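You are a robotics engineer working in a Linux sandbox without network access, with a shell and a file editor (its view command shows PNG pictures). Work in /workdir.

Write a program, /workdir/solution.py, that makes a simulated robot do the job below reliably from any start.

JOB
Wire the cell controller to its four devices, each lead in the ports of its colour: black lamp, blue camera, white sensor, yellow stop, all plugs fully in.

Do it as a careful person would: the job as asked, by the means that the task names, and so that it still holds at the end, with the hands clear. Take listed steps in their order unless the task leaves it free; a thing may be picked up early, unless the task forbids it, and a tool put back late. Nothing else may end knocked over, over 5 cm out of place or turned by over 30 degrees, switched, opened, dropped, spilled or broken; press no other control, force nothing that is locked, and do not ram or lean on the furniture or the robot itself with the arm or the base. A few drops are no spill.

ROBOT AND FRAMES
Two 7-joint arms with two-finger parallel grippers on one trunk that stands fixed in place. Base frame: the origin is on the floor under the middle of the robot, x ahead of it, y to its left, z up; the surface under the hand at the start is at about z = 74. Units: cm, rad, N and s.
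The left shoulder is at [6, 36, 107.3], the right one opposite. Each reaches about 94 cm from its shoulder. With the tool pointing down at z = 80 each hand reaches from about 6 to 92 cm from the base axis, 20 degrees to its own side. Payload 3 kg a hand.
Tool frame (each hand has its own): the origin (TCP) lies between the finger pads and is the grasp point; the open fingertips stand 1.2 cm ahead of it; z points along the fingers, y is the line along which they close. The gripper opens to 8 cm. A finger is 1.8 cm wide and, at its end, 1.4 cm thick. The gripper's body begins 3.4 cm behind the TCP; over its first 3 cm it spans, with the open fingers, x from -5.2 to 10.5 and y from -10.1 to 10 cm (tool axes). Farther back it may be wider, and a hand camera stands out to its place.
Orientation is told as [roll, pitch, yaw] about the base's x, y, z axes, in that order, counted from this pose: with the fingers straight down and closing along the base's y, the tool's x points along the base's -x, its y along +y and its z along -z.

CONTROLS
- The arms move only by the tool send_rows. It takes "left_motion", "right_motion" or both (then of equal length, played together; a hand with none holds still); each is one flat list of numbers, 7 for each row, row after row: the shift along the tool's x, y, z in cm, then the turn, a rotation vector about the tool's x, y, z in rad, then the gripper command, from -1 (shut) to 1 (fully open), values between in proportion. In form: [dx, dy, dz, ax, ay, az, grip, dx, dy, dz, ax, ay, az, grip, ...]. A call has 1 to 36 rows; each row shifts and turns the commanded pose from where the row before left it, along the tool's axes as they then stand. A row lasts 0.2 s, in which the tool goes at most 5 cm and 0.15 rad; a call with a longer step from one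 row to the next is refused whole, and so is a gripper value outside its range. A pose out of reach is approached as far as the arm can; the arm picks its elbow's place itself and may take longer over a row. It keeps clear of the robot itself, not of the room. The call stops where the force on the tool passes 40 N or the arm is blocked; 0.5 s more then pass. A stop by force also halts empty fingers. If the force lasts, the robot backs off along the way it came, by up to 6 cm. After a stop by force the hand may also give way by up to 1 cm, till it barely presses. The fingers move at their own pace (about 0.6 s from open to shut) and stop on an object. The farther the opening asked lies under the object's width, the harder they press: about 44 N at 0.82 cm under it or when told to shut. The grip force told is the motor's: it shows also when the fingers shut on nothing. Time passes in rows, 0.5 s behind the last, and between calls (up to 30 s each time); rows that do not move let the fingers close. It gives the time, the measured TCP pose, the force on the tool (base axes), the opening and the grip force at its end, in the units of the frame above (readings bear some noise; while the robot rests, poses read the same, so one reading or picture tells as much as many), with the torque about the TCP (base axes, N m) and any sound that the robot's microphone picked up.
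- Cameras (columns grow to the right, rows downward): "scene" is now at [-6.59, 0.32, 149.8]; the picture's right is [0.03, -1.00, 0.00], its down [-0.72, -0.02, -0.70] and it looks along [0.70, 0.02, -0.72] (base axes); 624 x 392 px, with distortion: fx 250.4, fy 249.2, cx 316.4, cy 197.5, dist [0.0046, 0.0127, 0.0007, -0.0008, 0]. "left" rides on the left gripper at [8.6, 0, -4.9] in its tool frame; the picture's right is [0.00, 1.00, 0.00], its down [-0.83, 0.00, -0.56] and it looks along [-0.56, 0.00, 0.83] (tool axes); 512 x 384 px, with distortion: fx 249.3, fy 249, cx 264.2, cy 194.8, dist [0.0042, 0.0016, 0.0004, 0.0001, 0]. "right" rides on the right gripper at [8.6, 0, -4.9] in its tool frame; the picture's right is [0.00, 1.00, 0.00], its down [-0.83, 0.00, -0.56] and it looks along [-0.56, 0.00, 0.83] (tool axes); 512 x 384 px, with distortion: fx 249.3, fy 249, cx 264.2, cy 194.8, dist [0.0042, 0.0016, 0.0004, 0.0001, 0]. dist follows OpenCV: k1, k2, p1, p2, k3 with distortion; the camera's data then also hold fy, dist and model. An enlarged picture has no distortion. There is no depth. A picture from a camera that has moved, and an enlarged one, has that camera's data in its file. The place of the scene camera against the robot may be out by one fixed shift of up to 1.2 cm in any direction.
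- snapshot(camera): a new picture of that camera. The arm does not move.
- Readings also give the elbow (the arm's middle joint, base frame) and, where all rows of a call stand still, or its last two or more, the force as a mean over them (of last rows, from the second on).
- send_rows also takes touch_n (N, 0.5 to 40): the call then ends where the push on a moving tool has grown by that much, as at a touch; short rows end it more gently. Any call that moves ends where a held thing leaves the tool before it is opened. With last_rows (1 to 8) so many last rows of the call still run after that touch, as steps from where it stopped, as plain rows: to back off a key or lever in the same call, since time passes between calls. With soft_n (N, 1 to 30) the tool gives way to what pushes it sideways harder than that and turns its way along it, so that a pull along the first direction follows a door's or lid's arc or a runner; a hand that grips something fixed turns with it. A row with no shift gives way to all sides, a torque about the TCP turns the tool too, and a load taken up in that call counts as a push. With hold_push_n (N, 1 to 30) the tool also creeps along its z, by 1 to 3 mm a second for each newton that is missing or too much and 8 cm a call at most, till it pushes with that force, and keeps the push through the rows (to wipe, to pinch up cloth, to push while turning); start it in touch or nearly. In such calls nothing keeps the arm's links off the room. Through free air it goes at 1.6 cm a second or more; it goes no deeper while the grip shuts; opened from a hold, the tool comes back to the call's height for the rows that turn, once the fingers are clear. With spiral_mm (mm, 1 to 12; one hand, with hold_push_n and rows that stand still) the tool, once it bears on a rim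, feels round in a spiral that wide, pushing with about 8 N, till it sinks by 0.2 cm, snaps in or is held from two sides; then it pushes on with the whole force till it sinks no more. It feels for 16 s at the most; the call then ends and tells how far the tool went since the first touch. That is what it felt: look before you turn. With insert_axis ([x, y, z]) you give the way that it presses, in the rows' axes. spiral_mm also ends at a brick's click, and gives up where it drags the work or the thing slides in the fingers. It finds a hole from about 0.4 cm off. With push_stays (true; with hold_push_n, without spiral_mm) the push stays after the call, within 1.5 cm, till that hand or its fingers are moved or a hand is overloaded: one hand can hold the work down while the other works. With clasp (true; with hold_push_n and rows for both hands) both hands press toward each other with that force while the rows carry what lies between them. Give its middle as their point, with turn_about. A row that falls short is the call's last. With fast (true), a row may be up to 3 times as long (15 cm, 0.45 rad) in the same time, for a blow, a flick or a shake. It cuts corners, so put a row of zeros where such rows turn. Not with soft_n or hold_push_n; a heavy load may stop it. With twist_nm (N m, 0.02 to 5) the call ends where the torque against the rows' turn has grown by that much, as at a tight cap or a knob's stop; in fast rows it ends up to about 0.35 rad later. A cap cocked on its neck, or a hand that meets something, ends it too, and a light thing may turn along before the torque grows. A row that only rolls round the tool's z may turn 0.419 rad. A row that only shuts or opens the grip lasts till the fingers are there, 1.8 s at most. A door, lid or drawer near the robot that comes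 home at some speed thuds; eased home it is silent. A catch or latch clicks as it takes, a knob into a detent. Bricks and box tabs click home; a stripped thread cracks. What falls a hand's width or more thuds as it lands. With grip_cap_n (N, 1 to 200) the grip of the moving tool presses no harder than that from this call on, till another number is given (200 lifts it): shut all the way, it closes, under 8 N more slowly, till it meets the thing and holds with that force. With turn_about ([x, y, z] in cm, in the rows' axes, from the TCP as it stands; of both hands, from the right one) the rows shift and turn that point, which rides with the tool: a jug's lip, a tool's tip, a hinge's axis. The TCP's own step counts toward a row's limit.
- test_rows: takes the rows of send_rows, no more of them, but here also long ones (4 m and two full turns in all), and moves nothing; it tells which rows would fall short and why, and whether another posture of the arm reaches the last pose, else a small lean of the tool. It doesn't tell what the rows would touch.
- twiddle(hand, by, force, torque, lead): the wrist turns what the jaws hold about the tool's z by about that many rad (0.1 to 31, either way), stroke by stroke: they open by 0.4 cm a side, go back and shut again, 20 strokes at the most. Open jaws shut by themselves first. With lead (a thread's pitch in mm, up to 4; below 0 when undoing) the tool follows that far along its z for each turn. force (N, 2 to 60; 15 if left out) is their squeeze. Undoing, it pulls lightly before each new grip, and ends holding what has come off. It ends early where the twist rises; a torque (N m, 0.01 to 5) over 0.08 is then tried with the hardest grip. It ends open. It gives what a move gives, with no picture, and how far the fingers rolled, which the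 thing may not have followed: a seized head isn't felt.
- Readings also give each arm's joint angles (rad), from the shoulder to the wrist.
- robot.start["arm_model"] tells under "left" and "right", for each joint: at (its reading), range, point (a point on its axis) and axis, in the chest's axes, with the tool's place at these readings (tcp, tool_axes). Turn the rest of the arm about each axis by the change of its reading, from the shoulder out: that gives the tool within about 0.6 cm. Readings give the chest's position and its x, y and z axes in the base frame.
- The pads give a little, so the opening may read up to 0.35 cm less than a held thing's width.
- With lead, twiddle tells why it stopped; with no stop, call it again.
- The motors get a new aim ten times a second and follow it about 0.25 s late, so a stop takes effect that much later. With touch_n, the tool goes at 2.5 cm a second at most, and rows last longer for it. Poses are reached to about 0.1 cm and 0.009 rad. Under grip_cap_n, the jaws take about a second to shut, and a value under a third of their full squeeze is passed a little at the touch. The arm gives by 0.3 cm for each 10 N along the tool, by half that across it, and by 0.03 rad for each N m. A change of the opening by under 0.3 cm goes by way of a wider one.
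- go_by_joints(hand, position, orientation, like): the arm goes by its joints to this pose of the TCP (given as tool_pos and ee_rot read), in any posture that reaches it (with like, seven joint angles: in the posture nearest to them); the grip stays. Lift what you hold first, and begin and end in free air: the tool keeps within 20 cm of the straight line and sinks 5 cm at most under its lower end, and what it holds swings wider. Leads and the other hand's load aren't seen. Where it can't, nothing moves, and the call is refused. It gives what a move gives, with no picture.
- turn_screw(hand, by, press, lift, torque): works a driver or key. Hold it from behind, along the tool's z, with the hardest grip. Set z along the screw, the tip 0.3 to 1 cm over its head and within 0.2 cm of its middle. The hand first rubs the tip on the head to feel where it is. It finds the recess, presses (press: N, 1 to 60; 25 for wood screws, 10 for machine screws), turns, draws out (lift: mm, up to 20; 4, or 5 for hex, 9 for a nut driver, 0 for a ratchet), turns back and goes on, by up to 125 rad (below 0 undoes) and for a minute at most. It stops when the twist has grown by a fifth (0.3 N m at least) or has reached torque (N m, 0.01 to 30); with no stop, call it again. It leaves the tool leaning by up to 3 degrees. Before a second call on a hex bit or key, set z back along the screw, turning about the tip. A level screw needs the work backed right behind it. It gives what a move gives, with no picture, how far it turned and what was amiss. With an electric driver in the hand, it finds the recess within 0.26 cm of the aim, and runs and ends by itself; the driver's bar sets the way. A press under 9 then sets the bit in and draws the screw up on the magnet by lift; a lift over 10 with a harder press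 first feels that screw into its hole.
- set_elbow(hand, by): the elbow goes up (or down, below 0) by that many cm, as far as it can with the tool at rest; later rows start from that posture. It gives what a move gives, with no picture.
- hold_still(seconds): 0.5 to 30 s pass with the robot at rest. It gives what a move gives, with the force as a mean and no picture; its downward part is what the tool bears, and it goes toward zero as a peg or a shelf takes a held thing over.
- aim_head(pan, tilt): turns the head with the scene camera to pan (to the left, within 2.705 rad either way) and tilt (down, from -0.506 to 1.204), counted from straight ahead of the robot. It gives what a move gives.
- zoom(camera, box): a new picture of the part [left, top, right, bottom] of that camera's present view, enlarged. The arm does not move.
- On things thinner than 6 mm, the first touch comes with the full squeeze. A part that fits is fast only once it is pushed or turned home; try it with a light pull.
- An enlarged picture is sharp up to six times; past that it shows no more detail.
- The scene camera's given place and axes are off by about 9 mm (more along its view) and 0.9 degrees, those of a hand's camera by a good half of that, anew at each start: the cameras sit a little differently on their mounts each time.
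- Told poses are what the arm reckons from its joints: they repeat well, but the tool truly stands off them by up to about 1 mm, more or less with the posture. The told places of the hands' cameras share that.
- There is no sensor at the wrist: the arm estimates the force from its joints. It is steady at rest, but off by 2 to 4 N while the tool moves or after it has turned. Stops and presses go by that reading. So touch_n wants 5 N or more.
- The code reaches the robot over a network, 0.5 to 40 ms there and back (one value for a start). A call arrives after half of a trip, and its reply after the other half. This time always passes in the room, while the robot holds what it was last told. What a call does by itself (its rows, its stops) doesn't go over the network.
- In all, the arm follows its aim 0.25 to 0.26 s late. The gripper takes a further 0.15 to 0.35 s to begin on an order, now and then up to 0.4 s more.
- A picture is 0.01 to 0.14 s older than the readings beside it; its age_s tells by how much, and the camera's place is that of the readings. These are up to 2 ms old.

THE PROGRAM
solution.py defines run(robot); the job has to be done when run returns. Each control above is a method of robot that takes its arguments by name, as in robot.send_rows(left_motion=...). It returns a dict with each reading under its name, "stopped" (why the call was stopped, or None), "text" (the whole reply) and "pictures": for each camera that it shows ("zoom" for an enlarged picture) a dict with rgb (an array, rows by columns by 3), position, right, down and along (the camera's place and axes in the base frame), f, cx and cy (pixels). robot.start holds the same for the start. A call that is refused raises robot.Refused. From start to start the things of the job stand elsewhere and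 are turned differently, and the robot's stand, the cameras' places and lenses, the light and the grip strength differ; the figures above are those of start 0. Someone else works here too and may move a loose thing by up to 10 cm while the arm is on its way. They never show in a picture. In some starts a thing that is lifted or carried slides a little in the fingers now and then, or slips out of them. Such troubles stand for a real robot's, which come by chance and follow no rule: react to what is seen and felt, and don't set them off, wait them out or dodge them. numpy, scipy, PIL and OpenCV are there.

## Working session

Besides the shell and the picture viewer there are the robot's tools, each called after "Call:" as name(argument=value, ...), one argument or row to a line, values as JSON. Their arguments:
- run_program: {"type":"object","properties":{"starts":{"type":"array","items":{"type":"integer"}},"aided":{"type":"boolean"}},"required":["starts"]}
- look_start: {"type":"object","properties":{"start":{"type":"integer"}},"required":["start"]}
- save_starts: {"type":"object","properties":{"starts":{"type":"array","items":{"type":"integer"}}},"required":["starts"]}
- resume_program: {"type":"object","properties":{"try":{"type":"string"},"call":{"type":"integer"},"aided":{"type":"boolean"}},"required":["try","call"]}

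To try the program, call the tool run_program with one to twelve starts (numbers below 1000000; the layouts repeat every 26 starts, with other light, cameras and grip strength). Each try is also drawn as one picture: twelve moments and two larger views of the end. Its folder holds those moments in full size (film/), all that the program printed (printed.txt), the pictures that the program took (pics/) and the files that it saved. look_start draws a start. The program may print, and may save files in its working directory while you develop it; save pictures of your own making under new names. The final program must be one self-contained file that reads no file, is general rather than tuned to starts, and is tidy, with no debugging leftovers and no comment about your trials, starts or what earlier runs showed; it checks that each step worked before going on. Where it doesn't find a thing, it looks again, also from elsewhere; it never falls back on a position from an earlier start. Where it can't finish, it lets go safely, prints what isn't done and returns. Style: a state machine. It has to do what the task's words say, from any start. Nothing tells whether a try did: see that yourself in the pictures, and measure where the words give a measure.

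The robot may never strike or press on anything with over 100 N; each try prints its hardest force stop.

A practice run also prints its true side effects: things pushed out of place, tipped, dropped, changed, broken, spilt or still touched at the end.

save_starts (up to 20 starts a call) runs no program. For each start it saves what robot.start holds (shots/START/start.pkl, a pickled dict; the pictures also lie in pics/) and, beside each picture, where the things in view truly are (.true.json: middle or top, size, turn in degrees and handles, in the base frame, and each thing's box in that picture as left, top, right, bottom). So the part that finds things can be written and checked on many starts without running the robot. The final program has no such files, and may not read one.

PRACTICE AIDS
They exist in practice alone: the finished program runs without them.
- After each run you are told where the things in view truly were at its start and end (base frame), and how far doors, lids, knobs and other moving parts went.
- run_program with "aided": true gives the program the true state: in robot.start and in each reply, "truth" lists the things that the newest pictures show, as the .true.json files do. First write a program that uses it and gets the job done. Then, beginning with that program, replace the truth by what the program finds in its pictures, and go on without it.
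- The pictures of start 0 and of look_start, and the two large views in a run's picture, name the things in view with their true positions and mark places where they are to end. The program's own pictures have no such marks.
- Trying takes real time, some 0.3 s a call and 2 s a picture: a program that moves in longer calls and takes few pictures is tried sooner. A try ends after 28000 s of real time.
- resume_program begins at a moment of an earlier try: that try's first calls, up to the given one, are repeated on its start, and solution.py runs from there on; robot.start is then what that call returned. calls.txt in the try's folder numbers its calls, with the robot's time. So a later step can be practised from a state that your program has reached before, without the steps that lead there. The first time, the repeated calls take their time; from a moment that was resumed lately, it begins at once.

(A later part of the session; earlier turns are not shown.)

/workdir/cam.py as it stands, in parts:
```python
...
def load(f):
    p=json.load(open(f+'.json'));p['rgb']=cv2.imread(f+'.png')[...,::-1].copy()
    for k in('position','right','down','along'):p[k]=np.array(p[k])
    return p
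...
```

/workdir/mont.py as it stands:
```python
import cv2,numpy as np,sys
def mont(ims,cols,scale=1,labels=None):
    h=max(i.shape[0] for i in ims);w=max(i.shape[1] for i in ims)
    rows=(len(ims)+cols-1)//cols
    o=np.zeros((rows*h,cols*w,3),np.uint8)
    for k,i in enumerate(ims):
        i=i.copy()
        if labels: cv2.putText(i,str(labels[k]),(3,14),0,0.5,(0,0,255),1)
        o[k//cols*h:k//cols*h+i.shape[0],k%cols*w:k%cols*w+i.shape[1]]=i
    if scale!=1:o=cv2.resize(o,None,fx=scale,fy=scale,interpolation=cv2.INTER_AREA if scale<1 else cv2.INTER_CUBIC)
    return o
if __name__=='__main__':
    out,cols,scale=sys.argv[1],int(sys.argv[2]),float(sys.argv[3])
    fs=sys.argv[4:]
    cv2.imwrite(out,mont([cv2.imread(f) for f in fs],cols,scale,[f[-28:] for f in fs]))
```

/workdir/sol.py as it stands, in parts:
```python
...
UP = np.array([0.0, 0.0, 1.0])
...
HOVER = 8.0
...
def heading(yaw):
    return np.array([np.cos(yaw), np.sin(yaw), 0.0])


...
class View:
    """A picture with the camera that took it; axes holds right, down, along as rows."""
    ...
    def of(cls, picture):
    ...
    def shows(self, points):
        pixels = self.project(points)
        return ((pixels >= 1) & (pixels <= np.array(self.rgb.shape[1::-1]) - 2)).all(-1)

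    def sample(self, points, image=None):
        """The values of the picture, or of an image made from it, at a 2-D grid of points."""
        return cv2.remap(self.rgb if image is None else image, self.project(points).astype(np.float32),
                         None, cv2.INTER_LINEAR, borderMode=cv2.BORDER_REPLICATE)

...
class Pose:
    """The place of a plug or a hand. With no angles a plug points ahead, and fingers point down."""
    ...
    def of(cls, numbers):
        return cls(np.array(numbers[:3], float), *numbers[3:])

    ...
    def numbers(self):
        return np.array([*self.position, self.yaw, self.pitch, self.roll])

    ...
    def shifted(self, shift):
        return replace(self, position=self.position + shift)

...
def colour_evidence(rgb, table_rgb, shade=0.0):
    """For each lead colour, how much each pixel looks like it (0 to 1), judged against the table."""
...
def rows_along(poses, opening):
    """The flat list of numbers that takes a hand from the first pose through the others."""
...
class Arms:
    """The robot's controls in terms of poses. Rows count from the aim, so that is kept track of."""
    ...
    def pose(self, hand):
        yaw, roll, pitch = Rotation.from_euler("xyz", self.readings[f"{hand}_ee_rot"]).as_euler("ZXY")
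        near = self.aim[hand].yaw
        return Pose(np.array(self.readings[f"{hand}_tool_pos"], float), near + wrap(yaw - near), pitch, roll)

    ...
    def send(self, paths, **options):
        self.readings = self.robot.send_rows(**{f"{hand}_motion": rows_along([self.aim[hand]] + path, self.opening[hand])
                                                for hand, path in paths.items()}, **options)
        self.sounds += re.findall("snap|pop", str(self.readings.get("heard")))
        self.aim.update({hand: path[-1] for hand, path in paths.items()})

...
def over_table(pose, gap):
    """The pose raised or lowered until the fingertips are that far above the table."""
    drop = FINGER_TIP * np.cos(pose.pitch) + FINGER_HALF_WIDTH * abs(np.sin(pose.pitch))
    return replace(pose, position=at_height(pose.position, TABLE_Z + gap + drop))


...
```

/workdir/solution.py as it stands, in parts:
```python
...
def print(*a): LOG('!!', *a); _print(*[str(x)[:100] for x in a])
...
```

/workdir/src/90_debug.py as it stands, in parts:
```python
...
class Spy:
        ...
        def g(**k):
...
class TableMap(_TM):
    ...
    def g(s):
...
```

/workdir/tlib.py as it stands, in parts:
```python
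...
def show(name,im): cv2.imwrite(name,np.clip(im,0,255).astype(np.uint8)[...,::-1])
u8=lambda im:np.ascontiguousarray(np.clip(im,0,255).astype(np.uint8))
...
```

```bash
cd /workdir; ls runs; cat lg.sh; ./lg.sh runs/011_start13 170
```

```text
003_start0
004_start0
005_start0
006_start0
006_start14
006_start8
007_start1
007_start13
007_start2
007_start3
008_start0
009_start0
009_start2
010_start0
011_start1
011_start13
011_start14
011_start15
#!/bin/bash
grep -v -E "^errors|^ports|^ \[|  fit \[" $1/log.txt | sed -E 's/ +/ /g; s/row 2 it sank and bears again, or is held fro//; s/the (left|right) tool went since the first touch/went/' | cut -c1-${2:-150}
#21 t=22 carry blue left d=0.0 [60.62 17.13 1.76] -> [39.02 19.4 1.57] {'black': {'white'}, 'blue': {'black'}, 'white': {'yellow'}, 'yellow': {'blue', 'black'}} 
 gap 1.66 z 75.79
 #30 row 3 changed by as much as was asked; the co {} [39.06, 19.34, 75.76] [0.6, -0.3, 0.3]
#36 t=44 carry blue right d=7.5 [ 59.88 -13.86 -0.93] -> [ 39.08 -21.3 -1.57] {'black': {'white'}, 'blue': {'black'}, 'white': {'yellow'}, 'yellow': {'blue', 'black'}} 
 gap 0.39 z 75.34
#50 t=64 carry yellow right d=0.0 [ 61.7 -35.47 -1.45] -> [ 39.09 -33.2 -1.57] {'black': {'white'}, 'blue': {'black'}, 'white': {'yellow'}} 
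 gap 1.66 z 75.62
 #59 row 3 changed by as much as was asked; the co {} [39.07, -33.21, 75.62] [0.7, -1.3, 1.1]
#65 t=84 carry yellow left d=5.0 [61.42 2.11 0.79] -> [39.03 10.2 1.57] {'black': {'white'}, 'blue': {'black'}, 'white': {'yellow'}} 
 gap 0.39 z 75.37
#79 t=104 carry white left d=13.0 [63.82 8.15 1.15] -> [52.03 7.12 1.57] {'black': {'white'}, 'blue': {'yellow', 'black'}, 'yellow': {'blue'}} 
 gap 0.41 z 75.31
#93 t=124 carry white right d=5.0 [ 67.47 -19.26 -0.8 ] -> [ 52.08 -24.98 -1.57] {'black': {'white'}, 'blue': {'yellow', 'black'}, 'yellow': {'blue'}} 
 gap 0.39 z 75.38
 #100 miss [ 0.02 1.34 5.62 -0. 0.01 -0. ]
 #101 miss [0.02 1.34 5.59 0. 0.01 0. ]
!! carry: the right hand fell short
#110 t=147 carry white right d=5.0 [ 67.46 -19.04 -0.79] -> [ 52.08 -24.78 -1.57] {'black': {'white'}, 'blue': {'yellow', 'black'}, 'yellow': {'blue'}} 
 gap 0.39 z 75.37
 #117 miss [-0. 1.55 5.62 0.01 0.01 -0.01]
 #118 miss [-0.01 1.53 5.6 0.01 0.01 -0.01]
!! carry: the right hand fell short
#127 t=169 rake white right d=4.0 [ 71.4 -19.93 0. ] -> [ 61.07 -19.94 0. ] {'black': {'white'}, 'blue': {'yellow', 'black'}, 'yellow': {'blue'}} 
#135 t=181 carry white right d=0.0 [ 64.08 -26.07 -0.97] -> [ 52.09 -29.08 -1.57] {'black': {'white'}, 'blue': {'yellow', 'black'}, 'yellow': {'blue'}} 
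 #138 miss [ 0.49 -0.28 4.77 0.04 -0. -0. ]
 #139 miss [ 0.47 -0.29 4.77 0.04 -0. -0. ]
!! take_hold: the right hand fell short
#145 t=192 carry white right d=0.0 [ 64.08 -26.07 -0.97] -> [ 52.09 -29.08 -1.57] {'black': {'white'}, 'blue': {'yellow', 'black'}, 'yellow': {'blue'}} 
 gap 1.66 z 75.67
 #154 row 3 changed by as much as was asked; the co {} [52.11, -29.04, 75.66] [-0.5, -0.7, 0.7]
#160 t=210 carry black left d=17.5 [66.91 14.55 0.85] -> [58.53 12.23 1.57] {'black': {'white'}, 'blue': {'yellow', 'black'}, 'yellow': {'blue', 'black'}} 
 gap 0.41 z 75.39
 #167 miss [ 3.2 -0.64 6.72 -0.33 0.01 0. ]
 #168 miss [ 3.2 -0.62 6.68 -0.33 0.01 0. ]
!! carry: the left hand fell short
#177 t=232 carry black left d=16.5 [67.11 15.05 0.87] -> [58.53 12.63 1.57] {'black': {'white'}, 'blue': {'yellow', 'black'}, 'yellow': {'blue'}} 
 gap 0.39 z 75.34
 #184 miss [ 3.39 -0.53 6.51 -0.32 0.01 0.01]
 #185 miss [ 3.39 -0.57 6.54 -0.32 0.01 0.01]
!! carry: the left hand fell short
 no reach right hand would fall short: row 4, 5, 6, 7 (row 4: joint 7 at its end (1 is at the should
#195 t=252 carry black right d=5.0 [48.1 -1.94 3.73] -> [ 58.57 -14.87 4.71] {'black': {'white'}, 'blue': {'yellow', 'black'}, 'yellow': {'blue'}} 
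 gap 0.41 z 75.28
#210 t=280 carry white left d=0.0 [51.42 17.72 2.13] -> [52.01 21.32 1.57] {'black': {'white'}, 'blue': {'yellow', 'black'}, 'white': {'black'}, 'yellow': {'blue'}} 
 gap 1.66 z 75.7
 #219 row 3 changed by as much as was asked; the co {} [52.01, 21.21, 75.82] [0.2, -1.7, 0.1]
#225 t=300 carry black left d=9.5 [66.19 16.77 1.08] -> [58.52 15.23 1.57] {'black': {'white'}, 'blue': {'yellow', 'black'}, 'white': {'black'}, 'yellow': {'blue'}} 
 gap 0.39 z 75.37
#239 t=318 carry black right d=0.0 shallow [ 58.27 -20.47 -1.01] -> [ 58.58 -23.67 -1.57] {'black': {'white'}, 'blue': {'yellow', 'black'}, 'white': {'black'}, 'yellow': 
#254 t=336 plug_in black left d=0.0 [59.21 23.33 1.31] -> [74.8 30.16 0. ] {'black': {'white'}, 'blue': {'yellow', 'black'}, 'white': {'black'}, 'yellow': {'blue'}} 
 held true off [ 0.15 -0.16 0.02] -89.0 90 [77.3, 78.7] gap 1.66
 #265  {'went': [0.7, 0.03, 0.05], 'heard': 'snap'} [74.67, 30.16, 79.02] [2.9, -0.3, -0.8]
#271 t=359 carry black right d=0.0 shallow [56.86 -8.88 -1.44] -> [51.79 1.77 -1.2 ] {'black': {'white'}, 'blue': {'yellow', 'black'}, 'white': {'black'}, 'yellow': {'blu
#286 t=378 plug_in black left d=0.0 [52.04 0.92 -1.15] -> [74.84 3.16 0. ] {'black': {'white'}, 'blue': {'yellow', 'black'}, 'yellow': {'blue'}} 
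 held true off [ 0.06 -0.18 -0. ] -90.0 94 [77.0, 78.7] gap 1.63
 #297  {'went': [0.62, 0.0, 0.1], 'heard': 'snap'} [74.68, 3.12, 78.95] [1.8, 0.0, -1.7]
#303 t=402 plug_in white right d=0.0 [ 54.87 -19.68 -1.77] -> [ 74.87 -19.87 0. ] {'blue': {'yellow', 'black'}, 'white': {'black'}, 'yellow': {'blue'}} 
 gap 1.66 z 75.77
 held true off [ 0.07 -0.02 -0.59] -90.0 110 [75.8, 78.8] gap 1.61
 #314  {'went': [0.93, -0.12, 0.51], 'heard': 'snap'} [75.08, -20.03, 79.39] [-0.7, -0.1, 1.6]
#320 t=442 carry white left d=0.0 shallow [59.01 20.53 1.7 ] -> [54.78 8.47 1.2 ] {'blue': {'yellow', 'black'}, 'white': {'black'}, 'yellow': {'blue'}} 
#335 t=460 plug_in white right d=0.0 [55.22 18.32 2.12] -> [74.86 -8.54 0. ] {'blue': {'yellow', 'black'}, 'white': {'black'}, 'yellow': {'blue'}} 
 fit None moved None 0.1s
!! take_hold: the white plug isn't where it was seen
#343 t=473 plug_in white right d=0.0 [55.22 18.32 2.12] -> [74.86 -8.54 0. ] {'blue': {'yellow', 'black'}, 'white': {'black'}, 'yellow': {'blue'}} 
 fit None moved None 0.1s
!! take_hold: the white plug isn't where it was seen
#351 t=484 carry white left d=0.0 [55.22 18.32 2.12] -> [54.78 7.47 1.2 ] {'blue': {'yellow', 'black'}, 'white': {'black'}, 'yellow': {'blue'}} 
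 fit None moved None 0.1s
!! take_hold: the white plug isn't where it was seen
#359 t=495 carry white left d=0.0 [55.22 18.32 2.12] -> [54.78 7.47 1.2 ] {'blue': {'yellow', 'black'}, 'white': {'black'}, 'yellow': {'blue'}} 
 fit None moved None 0.1s
!! take_hold: the white plug isn't where it was seen
#367 t=506 rake white left d=21.0 [67.03 0.37 0. ] -> [61.04 0.36 0. ] {'blue': {'yellow', 'black'}, 'white': {'black'}, 'yellow': {'blue'}} 
#375 t=520 carry white left d=0.0 shallow [60.61 20.93 1.36] -> [54.78 8.47 1.2 ] {'blue': {'yellow', 'black'}, 'white': {'black'}, 'yellow': {'blue'}} 
 #381 row 1 passed its limit at 40 N (the readings {} [59.95, 19.92, 76.23] [-0.5, -0.1, 0.3]
 gap 1.79 z 76.23
#390 t=538 carry white left d=0.0 shallow [60.61 21.13 1.36] -> [54.78 8.47 1.2 ] {'blue': {'yellow', 'black'}, 'white': {'black'}, 'yellow': {'blue'}} 
 gap 1.66 z 76.19
#405 t=559 rake white left d=21.0 [67.42 0.79 0. ] -> [61.04 0.78 0. ] {'blue': {'yellow', 'black'}, 'white': {'black'}, 'yellow': {'blue'}} 
#413 t=573 rake white left d=17.0 [63.54 4.75 0. ] -> [59.54 4.75 0. ] {'blue': {'yellow', 'black'}, 'white': {'black'}, 'yellow': {'blue'}} 
!! Not done: these plugs are not in their ports: white, yellow, yellow, blue, blue.
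```

```bash
cd /workdir && ls runs/011_start13 | grep -v -E "pkl|^map" ; sed -n 96,104p runs/011_start13/calls.txt | cut -c1-400; sed -n 136,141p runs/011_start13/calls.txt | cut -c1-400; sed -n 166,170p runs/011_start13/calls.txt | cut -c1-400
```

```text
calls.txt
film
film.png
log.txt
pics
printed.txt
solution.py
96 129.6 s send_rows
97 130.7 s send_rows
98 132.5 s send_rows
99 133.8 s send_rows
100 135.8 s send_rows
101 136.9 s send_rows
102 137.8 s send_rows
103 140.3 s send_rows
104 141.4 s send_rows
136 184.6 s send_rows
137 184.6 s zoom
138 185.4 s send_rows
139 186.6 s send_rows
140 187.3 s send_rows
141 188.8 s send_rows
166 220.0 s send_rows
167 221.4 s send_rows
168 222.5 s send_rows
169 223.4 s send_rows
170 225.1 s send_rows
```

```bash
cd /workdir && python3 mont.py v/a.png 5 0.66 runs/011_start13/map*.png
```

```text
(no output)
```

View /workdir/v/a.png

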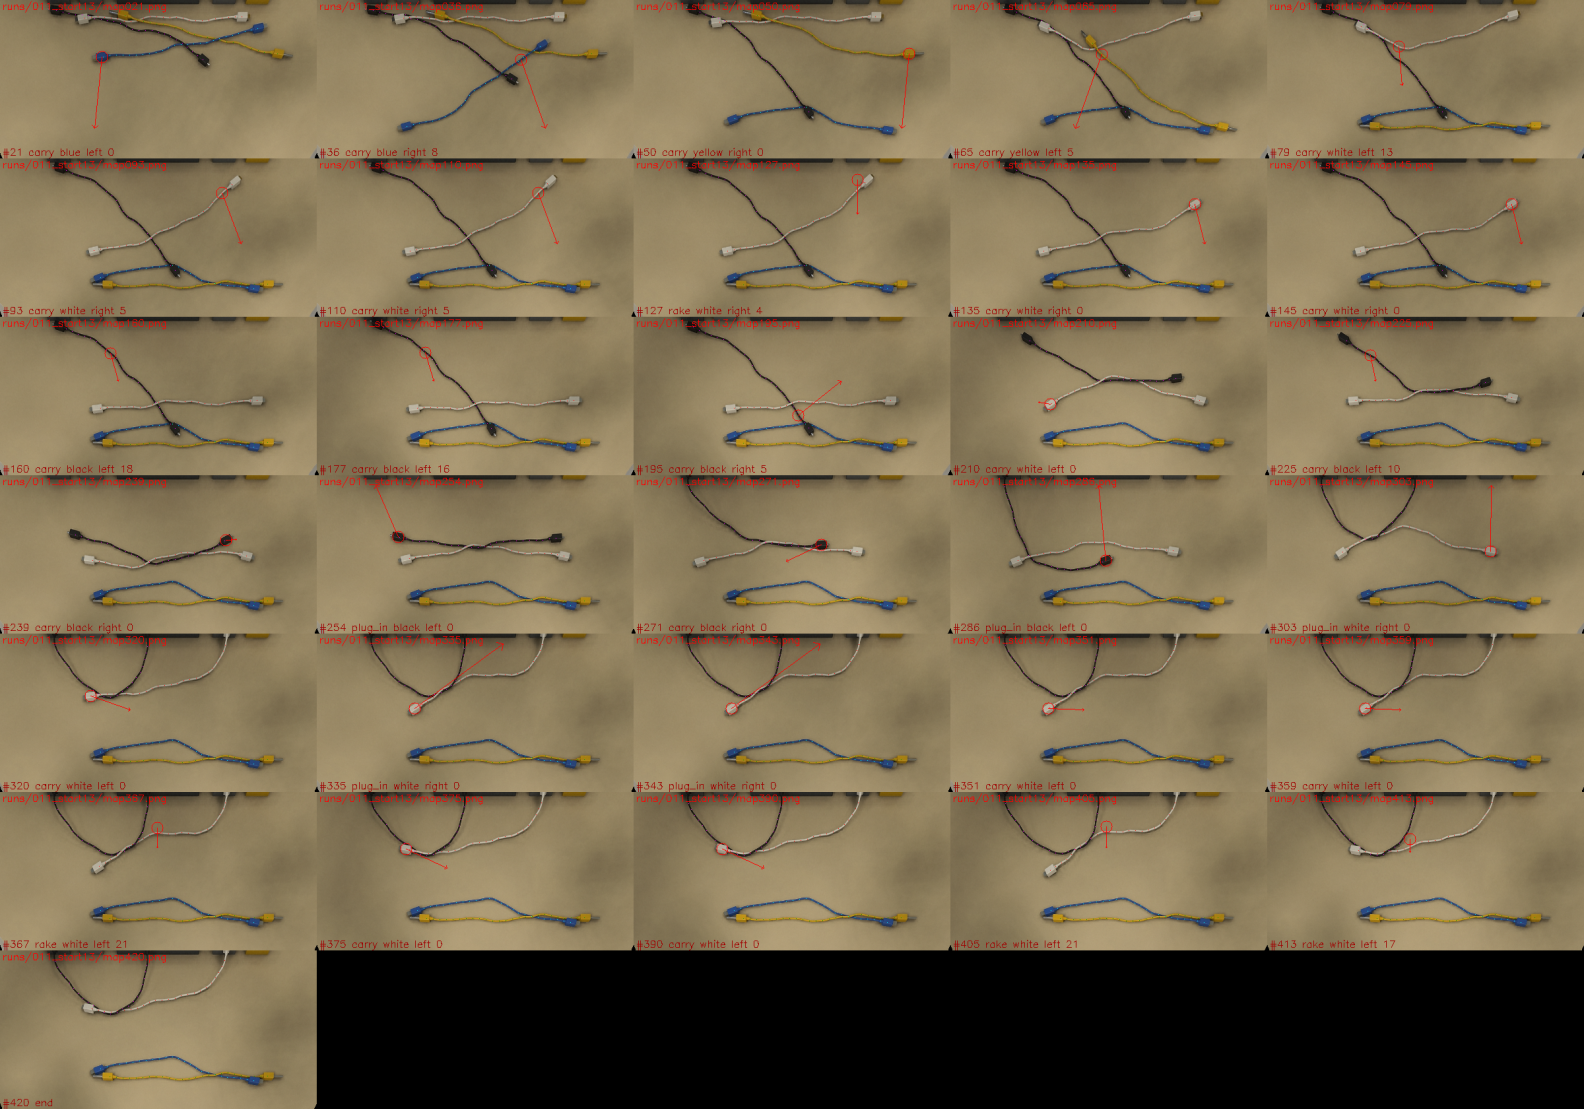

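```bash
cd /workdir && cp solution.py sol_dev_011.py && cat sol.py > solution.py && cat >> solution.py <<'EOF'

def run(robot):
    a = Arms(robot); h='right'; a.opening[h]=0.2
    print(a.pose(h).numbers, robot.start['right_joint angles'])
    goal = over_table(Pose(np.array([52.08,-24.98,0]), -1.57), 0.13)
    path = a.path(h, [goal.shifted(HOVER*UP-2*heading(goal.yaw)), goal.shifted(1.5*UP)], 2.5)
    print(len(path), robot.test_rows(right_motion=rows_along([a.aim[h]]+path, .2))['text'][:600])
    a.send({h: path})
    print(a.readings['text'][:1500])
EOF
```

```text
(no output)
```

Call:
resume_program(
  try="011_start13",
  call=99,
)

```text
start 13: the program ran to its end; ended at 136 s after 5 calls; force stops 0; side effects: cell white lead is still touched; picture: runs/012_start13/film.png
truly, at the start (base frame, cm): yellow lead middle [67.4, -12.9, 74.3]; yellow plug middle [73.3, 11.4, 74.7], turned -16.0 degrees; yellow plug middle [61.2, -37.2, 74.7], turned 169.0 degrees; blue lead middle [64.0, -6.7, 74.4]; blue plug middle [60.3, 17.1, 74.7], turned 9.0 degrees; blue plug middle [69.1, -30.3, 74.7], turned -168.0 degrees; black lead middle [69.3, 7.6, 74.4]; black plug middle [74.6, 30.8, 74.7], turned -9.0 degrees; black plug middle [59.3, -13.8, 74.7], turned 141.0 degrees; white lead middle [72.4, -1.4, 74.3]; white plug middle [71.9, 22.5, 74.8], turned 7.0 degrees; white plug middle [72.5, -25.3, 74.7], turned -180.0 degrees; palm cover middle [57.0, -52.9, 74.4], turned -2.0 degrees; thumb nut middle [67.5, -51.5, 74.7], turned 90.0 degrees
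truly, at the end (base frame, cm): yellow lead middle [39.3, -9.1, 74.4]; yellow plug middle [39.3, 15.9, 74.7], turned -2.0 degrees; yellow plug middle [39.4, -34.0, 74.7], turned 179.0 degrees; blue lead middle [42.5, -5.6, 74.3]; blue plug middle [41.2, 17.7, 74.7], turned 21.0 degrees; blue plug middle [38.0, -29.0, 74.7], turned 171.0 degrees; black lead middle [61.5, 10.4, 74.3]; black plug middle [74.8, 29.7, 74.7], turned -19.0 degrees; black plug middle [43.5, -5.2, 74.7], turned 128.0 degrees; white lead middle [51.2, -4.6, 77.3]; white plug middle [49.4, 18.8, 74.7], turned 7.0 degrees; white plug middle [51.9, -27.7, 82.2], turned 178.0 degrees; palm cover middle [57.0, -52.9, 74.4], turned -2.0 degrees; thumb nut middle [67.5, -51.5, 74.7], turned 90.0 degrees; thumb nut middle [73.7, -51.5, 74.7], turned 90.0 degrees; left gripper finger middle [69.8, -59.9, 75.6], turned -90.0 degrees
[ 6.606000e+01 -1.791000e+01  8.329000e+01 -8.069940e-01  3.000006e-03
 -1.999991e-03] [2.576, -0.899, -2.183, 1.85, -0.929, 0.923, 1.646]
9 right hand would fall short: row 7, 8, 9 (row 7: joint 1, 7 at its end (1 is at the shoulder); short by 2.3 cm and 0.0 rad; another posture of the arm reaches the last pose)
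time: 135.8
left_tool_pos: [50.04, 44.14, 103.93]
left_ee_rot: [-0.005, -0.197, 0.004]
left_force: [-5.5, -1.9, -7.0]
left_torque: [0.15, -0.92, 0.09]
left_finger_gap: 3.01
left_finger_force: 0.0
left_joint angles: [2.248, 0.447, -2.449, 2.567, 0.475, 0.785, -0.536]
left_elbow: [5.1, 26.5, 138.49]
right_tool_pos: [52.07, -23.03, 83.44]
right_ee_rot: [0.003, 0.005, -1.569]
right_force: [-3.3, 0.9, -0.5]
right_torque: [-0.11, -0.38, 0.04]
right_finger_gap: 0.39
right_finger_force: 6.4
right_joint angles: [2.855, -0.295, -2.628, 2.461, -0.333, 0.438, 2.08]
right_elbow: [22.52, -36.7, 135.41]
right hand out of reach, approached as far as the arm can: row 7 (row 7: joint 1, 7 at its end (1 is at the shoulder); short by 2.3 cm and 0.0 rad)
right joints allow a turn about the tool's z of: [0.0, -6.283]
chest position: [-0.01, -0.01, 107.32]
chest axes: [[1.0, -0.0001, -0.0001], [0.0001, 1.0, 0.0], [0.0001, 0.0, 1.0]]
head pan, tilt: [-0.017, 0.74]
```

```bash
cd /workdir; cat t2.py; cat ed.py; python3 t2.py runs/011_start13 | tail -8; grep -h -E "^#" runs/011_start1/log.txt runs/011_start14/log.txt runs/011_start15/log.txt | sed -E 's/ +/ /g; s/\{.*//' | cut -c1-100
```

```text
from tlib import *
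import glob,sys
ims=[];E={}
for f in sorted(sum((glob.glob(d+'/*_hover.pkl') for d in sys.argv[1:]),[])):
    d=pickle.load(open(f,'rb'));v=View(**dict(d['view'],rgb=d['view']['rgb'].astype(np.float32)));c=d['colour']
    p=fit_plug(v,c,Pose.of(d['guess']));im=u8(v.rgb);bad=p is None
    tr=[t for t in d['truth'] or [] if t['name']==c+' plug']
    if p:
        m=plug_mask(v,p);cv2.drawContours(im,cv2.findContours(m,0,1)[0],-1,(255,0,0),1)
        if tr:
            tr=min(tr,key=lambda t:np.linalg.norm(t['centre']-p.position));y=np.radians(tr['yaw']+90)
            tab=np.median(v.rgb[m==0],axis=0);ev=colour_evidence(cv2.GaussianBlur(v.rgb,(0,0),1),tab,.35)[c][m>0].mean()
            e=np.r_[(p.position-tr['centre']+heading(y)*(TIP_LENGTH[c]-1)/2)@turn('z',y),wrap(p.yaw-y),ev];E.setdefault(c,[]).append(e);bad=abs(e[:2]).max()>.3 or abs(e[3])>.08 or ev<.8
    if bad:print(f,c,p and e);ims.append(im[20:364,86:426])
for c in E:print(c,len(E[c]),np.mean(E[c],0),np.std(E[c],0))
if ims:show('v/a.png',mont(ims[:18],6,.75))
def edit(name,*pairs):
    import glob
    p=glob.glob(f'/workdir/src/{name}*')[0];s=open(p).read()
    for a,b in zip(pairs[::2],pairs[1::2]):
        if '…' in a:
            x,y=a.split('…');i=s.index(x);j=s.index(y,i+len(x)) if y else len(s);assert s.count(x)==1,x
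            s=s[:i]+b+s[j:]
        else:
            assert s.count(a)==1,(s.count(a),a);s=s.replace(a,b)
    open(p,'w').write(s)
runs/011_start13/337_hover.pkl white None
runs/011_start13/345_hover.pkl white None
runs/011_start13/353_hover.pkl white None
runs/011_start13/361_hover.pkl white None
blue 1 [ 0.059 -0.059  0.     0.037  0.932] [0. 0. 0. 0. 0.]
yellow 1 [-0.154  0.102  0.    -0.009  0.954] [0. 0. 0. 0. 0.]
white 7 [ 0.163  0.02  -0.029  0.001  0.842] [0.179 0.106 0.045 0.006 0.108]
black 4 [-0.112  0.102 -0.025 -0.013  0.937] [0.078 0.112 0.043 0.005 0.001]
#21 t=22 carry blue left d=0.0 [57.46 22.3 1.42] -> [38.86 21.59 1.57] 
#36 t=43 carry blue right d=0.0 [ 50.28 -24.11 -1.28] -> [ 38.89 -26.31 -1.57] 
#51 t=62 carry black right d=15.0 [64.27 -7. -1.44] -> [45.37 -6.91 -1.57] 
#65 t=82 carry black left d=0.0 [58.06 23.5 1. ] -> [45.36 22.79 1.57] 
#80 t=100 carry black right d=0.0 [ 49.08 -24.51 -1.28] -> [ 45.38 -25.31 -1.57] 
#95 t=118 carry yellow left d=17.0 [66.06 -5.71 1.06] -> [51.87 3.09 1.57] 
#109 t=139 carry yellow right d=0.0 [ 58.49 -27.1 -1.25] -> [ 51.89 -26.41 -1.57] 
#124 t=157 carry yellow left d=0.0 [58.26 19.1 0.94] -> [51.86 21.49 1.57] 
#139 t=175 rake white right d=4.0 [ 72.2 -20.11 0. ] -> [ 60.88 -20.12 0. ] 
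#147 t=188 rake white left d=16.0 [72.18 6.64 0. ] -> [60.87 6.63 0. ] 
#155 t=203 carry white left d=4.0 [67.49 15.81 0.7 ] -> [58.36 19.6 1.57] 
#167 t=217 carry white left d=4.0 [67.63 16.08 0.72] -> [58.36 19.8 1.57] 
#184 t=239 rake white left d=4.0 [70.6 16.19 0. ] -> [60.86 16.19 0. ] 
#192 t=251 plug_in white right d=0.0 [ 58.49 -25.9 -1.64] -> [ 74.68 -20. 0. ] 
#209 t=277 plug_in white right d=0.0 [60.46 19.1 1.44] -> [74.68 -8.65 0. ] 
#222 t=295 plug_in white right d=0.0 [60.86 17.7 1.37] -> [74.68 -8.65 0. ] 
#239 t=320 plug_in yellow right d=0.0 [ 51.69 -25.71 -1.5 ] -> [ 74.69 -30.02 0. ] 
#256 t=347 plug_in yellow right d=0.0 [51.67 5.69 1.57] -> [74.67 -2.92 0. ] 
#275 t=374 plug_in black left d=0.0 [ 45.29 -26.11 -1.58] -> [74.67 3.11 0. ] 
#292 t=402 plug_in black left d=0.0 [44.85 30.49 1.57] -> [74.65 30.28 0. ] 
#309 t=426 plug_in blue left d=0.0 [38.86 21.09 1.57] -> [74.66 20.22 0. ] 
#326 t=452 plug_in blue left d=0.0 [ 42.08 -10.51 -2.08] -> [74.67 8.85 0. ] 
#24 t=27 carry yellow right d=8.5 [53.72 -9.56 -1.58] -> [ 38.92 -11.43 -1.57] 
#38 t=48 carry yellow left d=0.0 [48.71 26.68 1.13] -> [38.91 29.07 1.57] 
#53 t=67 carry blue left d=0.0 [58.11 19.88 1.56] -> [45.41 19.38 1.57] 
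#68 t=87 carry blue right d=0.0 [ 56.92 -26.12 -1.31] -> [ 45.42 -28.32 -1.57] 
#83 t=107 carry black right d=0.0 [ 65.72 -11.92 -1.64] -> [ 51.92 -19.22 -1.57] 
#98 t=127 carry black left d=5.5 [66.02 19.8 1.12] -> [51.91 24.08 1.57] 
#115 t=151 carry black left d=4.0 [66.43 21.2 0.99] -> [51.91 25.98 1.57] 
#132 t=174 carry black left d=4.0 [65.98 21.78 0.95] -> [51.91 26.98 1.57] 
#149 t=196 carry black left d=0.0 [68.11 25.08 0.85] -> [51.91 31.08 1.57] 
#167 t=219 carry black left d=0.0 [68.11 25.28 0.83] -> [51.91 30.68 1.57] 
#185 t=244 carry black left d=4.0 [65.28 22.49 0.9 ] -> [51.91 27.18 1.57] 
#202 t=267 carry black left d=4.0 [64.98 22.95 0.83] -> [51.91 28.58 1.57] 
#217 t=287 rake white right d=15.0 [72.84 -1.82 0. ] -> [60.92 -1.82 0. ] 
#225 t=303 carry white left d=4.0 [66.28 7.46 0.82] -> [58.41 16.08 1.57] 
#242 t=325 carry white right d=12.0 [ 67.04 -21.61 -0.87] -> [ 58.42 -18.52 -1.57] 
#259 t=347 carry white right d=11.0 [ 67.4 -22.59 -0.8 ] -> [ 58.42 -19.52 -1.57] 
#276 t=369 carry white left d=9.0 [65.88 5.18 1.15] -> [58.41 11.08 1.57] 
#290 t=390 carry white right d=10.0 [ 66.44 -17.38 -0.98] -> [ 58.42 -19.42 -1.57] 
#307 t=412 carry white right d=10.0 [ 66.28 -17.43 -1.01] -> [ 58.42 -19.42 -1.57] 
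#324 t=433 rake white right d=4.0 [ 70.49 -22.92 0. ] -> [ 60.92 -22.92 0. ] 
#332 t=444 plug_in white right d=0.0 [ 60.12 -27.12 -1.65] -> [ 74.72 -19.99 0. ] 
#349 t=471 plug_in white right d=0.0 [58.11 19.08 1.5 ] -> [74.72 -8.65 0. ] 
#366 t=498 plug_in black left d=0.0 [52.31 33.08 1.43] -> [74.71 30.13 0. ] 
#383 t=522 plug_in black left d=0.0 [51.92 -6.72 -1.64] -> [74.71 3.11 0. ] 
#400 t=548 plug_in blue left d=0.0 [45.51 19.28 1.64] -> [74.71 20.15 0. ] 
#417 t=577 plug_in blue left d=0.0 [ 46.72 -13.52 -1.91] -> [74.71 8.83 0. ] 
#434 t=605 plug_in yellow right d=0.0 [ 39.92 -17.93 -1.44] -> [ 74.72 -30.01 0. ] 
#451 t=634 plug_in yellow right d=0.0 [43.51 2.28 1.98] -> [74.72 -2.91 0. ] 
#471 t=677 plug_in yellow right d=0.0 [43.31 1.88 1.99] -> [74.72 -2.91 0. ] 
#21 t=23 carry yellow right d=0.0 [ 54.36 -25.27 -1.43] -> [ 38.96 -24.58 -1.57] 
#36 t=43 carry yellow left d=0.0 [50.32 20.93 1.18] -> [38.92 23.12 1.57] 
#51 t=63 carry blue right d=0.0 [ 59.56 -24.67 -1.5 ] -> [ 45.46 -24.38 -1.57] 
#66 t=82 carry blue left d=0.0 [56.92 21.13 1.28] -> [45.42 23.52 1.57] 
#81 t=100 rake white right d=4.0 [ 72.46 -22.04 0. ] -> [ 60.96 -22.05 0. ] 
#89 t=112 carry white right d=0.0 [ 59.36 -25.87 -1.77] -> [ 51.96 -25.17 -1.57] 
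#104 t=132 carry white left d=9.5 [67. 8.97 0.88] -> [51.93 13.73 1.57] 
#118 t=154 rake black right d=24.0 [ 73.9 -14.52 0. ] -> [ 60.95 -14.53 0. ] 
#126 t=166 carry black left d=10.5 [66.6 -2.16 0.98] -> [58.44 4.43 1.57] 
#140 t=185 carry black right d=11.0 [ 65.98 -20.98 -1.16] -> [ 58.46 -23.97 -1.57] 
#157 t=207 carry black right d=10.0 [ 65.91 -22.07 -1.15] -> [ 58.46 -25.17 -1.57] 
#174 t=228 carry black right d=9.0 [ 65.98 -23.03 -1.21] -> [ 58.46 -25.77 -1.57] 
#191 t=251 rake black right d=5.0 [ 68.85 -26.89 0. ] -> [ 60.96 -26.9 0. ] 
#199 t=262 plug_in black left d=0.0 [59.13 15.73 1.48] -> [74.72 25.03 0. ] 
#216 t=286 plug_in black left d=0.0 [ 58.35 -13.87 -1.42] -> [74.74 -2.08 0. ] 
#233 t=312 plug_in white right d=0.0 [ 51.96 -25.07 -1.57] -> [ 74.76 -25.08 0. ] 
#250 t=337 plug_in white right d=0.0 [51.13 10.93 1.77] -> [ 74.75 -13.81 0. ] 
#267 t=365 plug_in blue left d=0.0 [45.52 24.12 1.57] -> [74.73 14.99 0. ] 
#284 t=390 plug_in blue left d=0.0 [ 46.15 -18.88 -1.97] -> [74.74 3.63 0. ] 
#301 t=417 plug_in yellow right d=0.0 [ 38.96 -24.28 -1.54] -> [ 74.77 -35.02 0. ] 
#325 t=455 plug_in yellow right d=0.0 [43.54 -3.08 2.04] -> [74.75 -8.1 0. ] 
```

View /workdir/v/a.png

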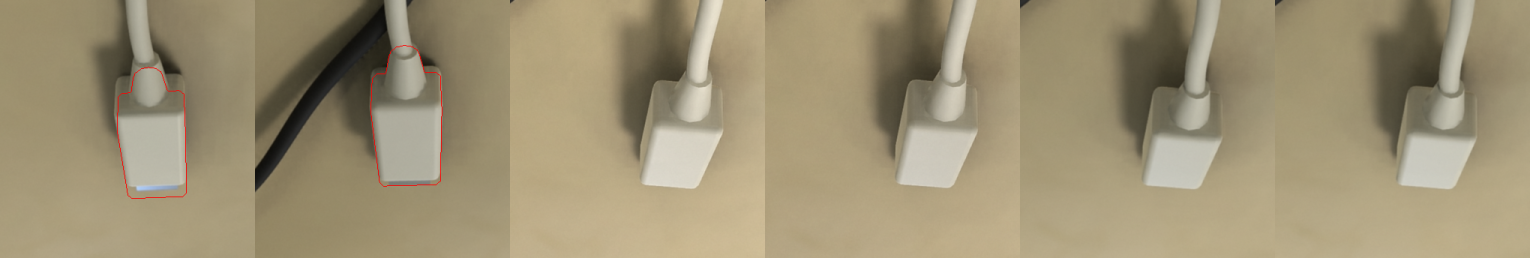

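```bash
cd /workdir && cat tlib.py | head -30; cat > t5.py <<'EOF'
from tlib import *
import glob
ims=[]
fs=sorted(glob.glob('runs/011_start*/*_hover.pkl'))
fs=[f for f in fs if pickle.load(open(f,'rb'))['colour']=='white']
for f in fs[1:12:2]+fs[-2:]:
    d=pickle.load(open(f,'rb'));v=View(**dict(d['view'],rgb=d['view']['rgb'].astype(np.float32)));g=Pose.of(d['guess'])
    around = g.position + np.stack(np.meshgrid(np.arange(-4, 4, 0.2), np.arange(-4, 4, 0.2), [-0.7]), -1)[:, :, 0]
    table = np.median(v.sample(around)[v.shows(around)], axis=0)
    b=cv2.GaussianBlur(v.rgb,(0,0),1);L=np.log((b+6)/(table+6));c=L[...,2]-L[...,0]
    ev=colour_evidence(b,table,.35)['white']
    tr=min([t for t in d['truth'] if t['name']=='white plug'],key=lambda t:np.linalg.norm(t['centre']-g.position))
    print(f,table,np.percentile(c,99.3),tr['centre'],tr['tilt'],tr['yaw'],g.numbers[:4])
    cr=lambda a:a[60:330,150:380]
    ims.append(np.vstack([cr(u8(v.rgb)),cr(u8(np.dstack([c*400+60]*3))),cr(u8(np.dstack([ev*255]*3)))]))
show('v/a.png',mont(ims,8,.7))
EOF
python3 t5.py
```

```text
from sol import *
import sol,pickle,time
from mont import mont
np.set_printoptions(precision=3,suppress=True,linewidth=200)
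def true_ports(yc):
    return [Port(c,'yellow on yellow' if y==-30 else c,np.array([77,yc+y,78.])) for y,c in zip([30,20,8.7,3,-3,-8.7,-20,-30],'black blue blue black yellow white white yellow'.split())]
def old(s,n):
    R=[pickle.load(open(f'runs/007_start{s}/{n}{k}.pkl','rb'))[0] for k in (0,1)]
    return [View.of(r['pictures']['zoom']) for r in R],sum((r['truth'] for r in R),[])
def show(name,im): cv2.imwrite(name,np.clip(im,0,255).astype(np.uint8)[...,::-1])
u8=lambda im:np.ascontiguousarray(np.clip(im,0,255).astype(np.uint8))
COL={'black':(255,0,255),'blue':(0,255,255),'white':(255,0,0),'yellow':(0,160,0)}
def draw(m,leads,k=1.6):
    im=u8(cv2.resize(m.rgb[::-1,::-1],None,fx=k,fy=k))
    def P(p):
        d,s,_=m.row.local(p);return (int(round(((m.side.max()-s)/m.PIXEL+.5)*k-.5)),int(round(((m.depth.max()-d)/m.PIXEL+.5)*k-.5)))
    for l in leads:
        if l is None:continue
        for p in l.line[::2]:cv2.circle(im,P(p),0,COL[l.colour],1)
        for e in l.loose_ends:
            p=l.from_end(e)[0];cv2.line(im,P(p),P(p+4*heading(l.yaws(e)[0])),COL[l.colour],1)
    return im
runs/011_start1/211_hover.pkl [139.768 126.656  94.562] 0.2682205 [60.4, 18.8, 74.7] 90 -7.0 [60.46  19.098 74.7    1.436]
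runs/011_start13/137_hover.pkl [146.004 131.941  99.   ] 0.2620731 [63.5, -26.0, 74.7] 90 -148.0 [ 64.083 -26.065  74.7    -0.974]
runs/011_start13/212_hover.pkl [157.783 145.938 113.197] 0.22699875 [50.8, 17.3, 74.7] 90 36.0 [51.419 17.716 74.7    2.125]
runs/011_start13/322_hover.pkl [144.    131.971 100.707] 0.308591 [58.4, 20.1, 74.7] 89 10.0 [59.015 20.527 74.7    1.704]
runs/011_start13/345_hover.pkl [172.408 157.    121.766] 0.2624458 [54.4, 17.8, 75.0] 78 24.0 [55.218 18.322 74.7    2.122]
runs/011_start13/361_hover.pkl [164.    151.875 118.365] 0.26280737 [54.4, 17.8, 75.0] 78 24.0 [55.218 18.322 74.7    2.124]
runs/011_start15/235_hover.pkl [165.657 149.719 112.427] 0.25006184 [51.9, -24.8, 74.7] 90 178.0 [ 51.959 -25.072  74.7    -1.57 ]
runs/011_start15/252_hover.pkl [130.885 117.781  89.215] 1.314599 [51.1, 11.1, 74.7] 90 11.0 [51.131 10.927 74.7    1.766]
```

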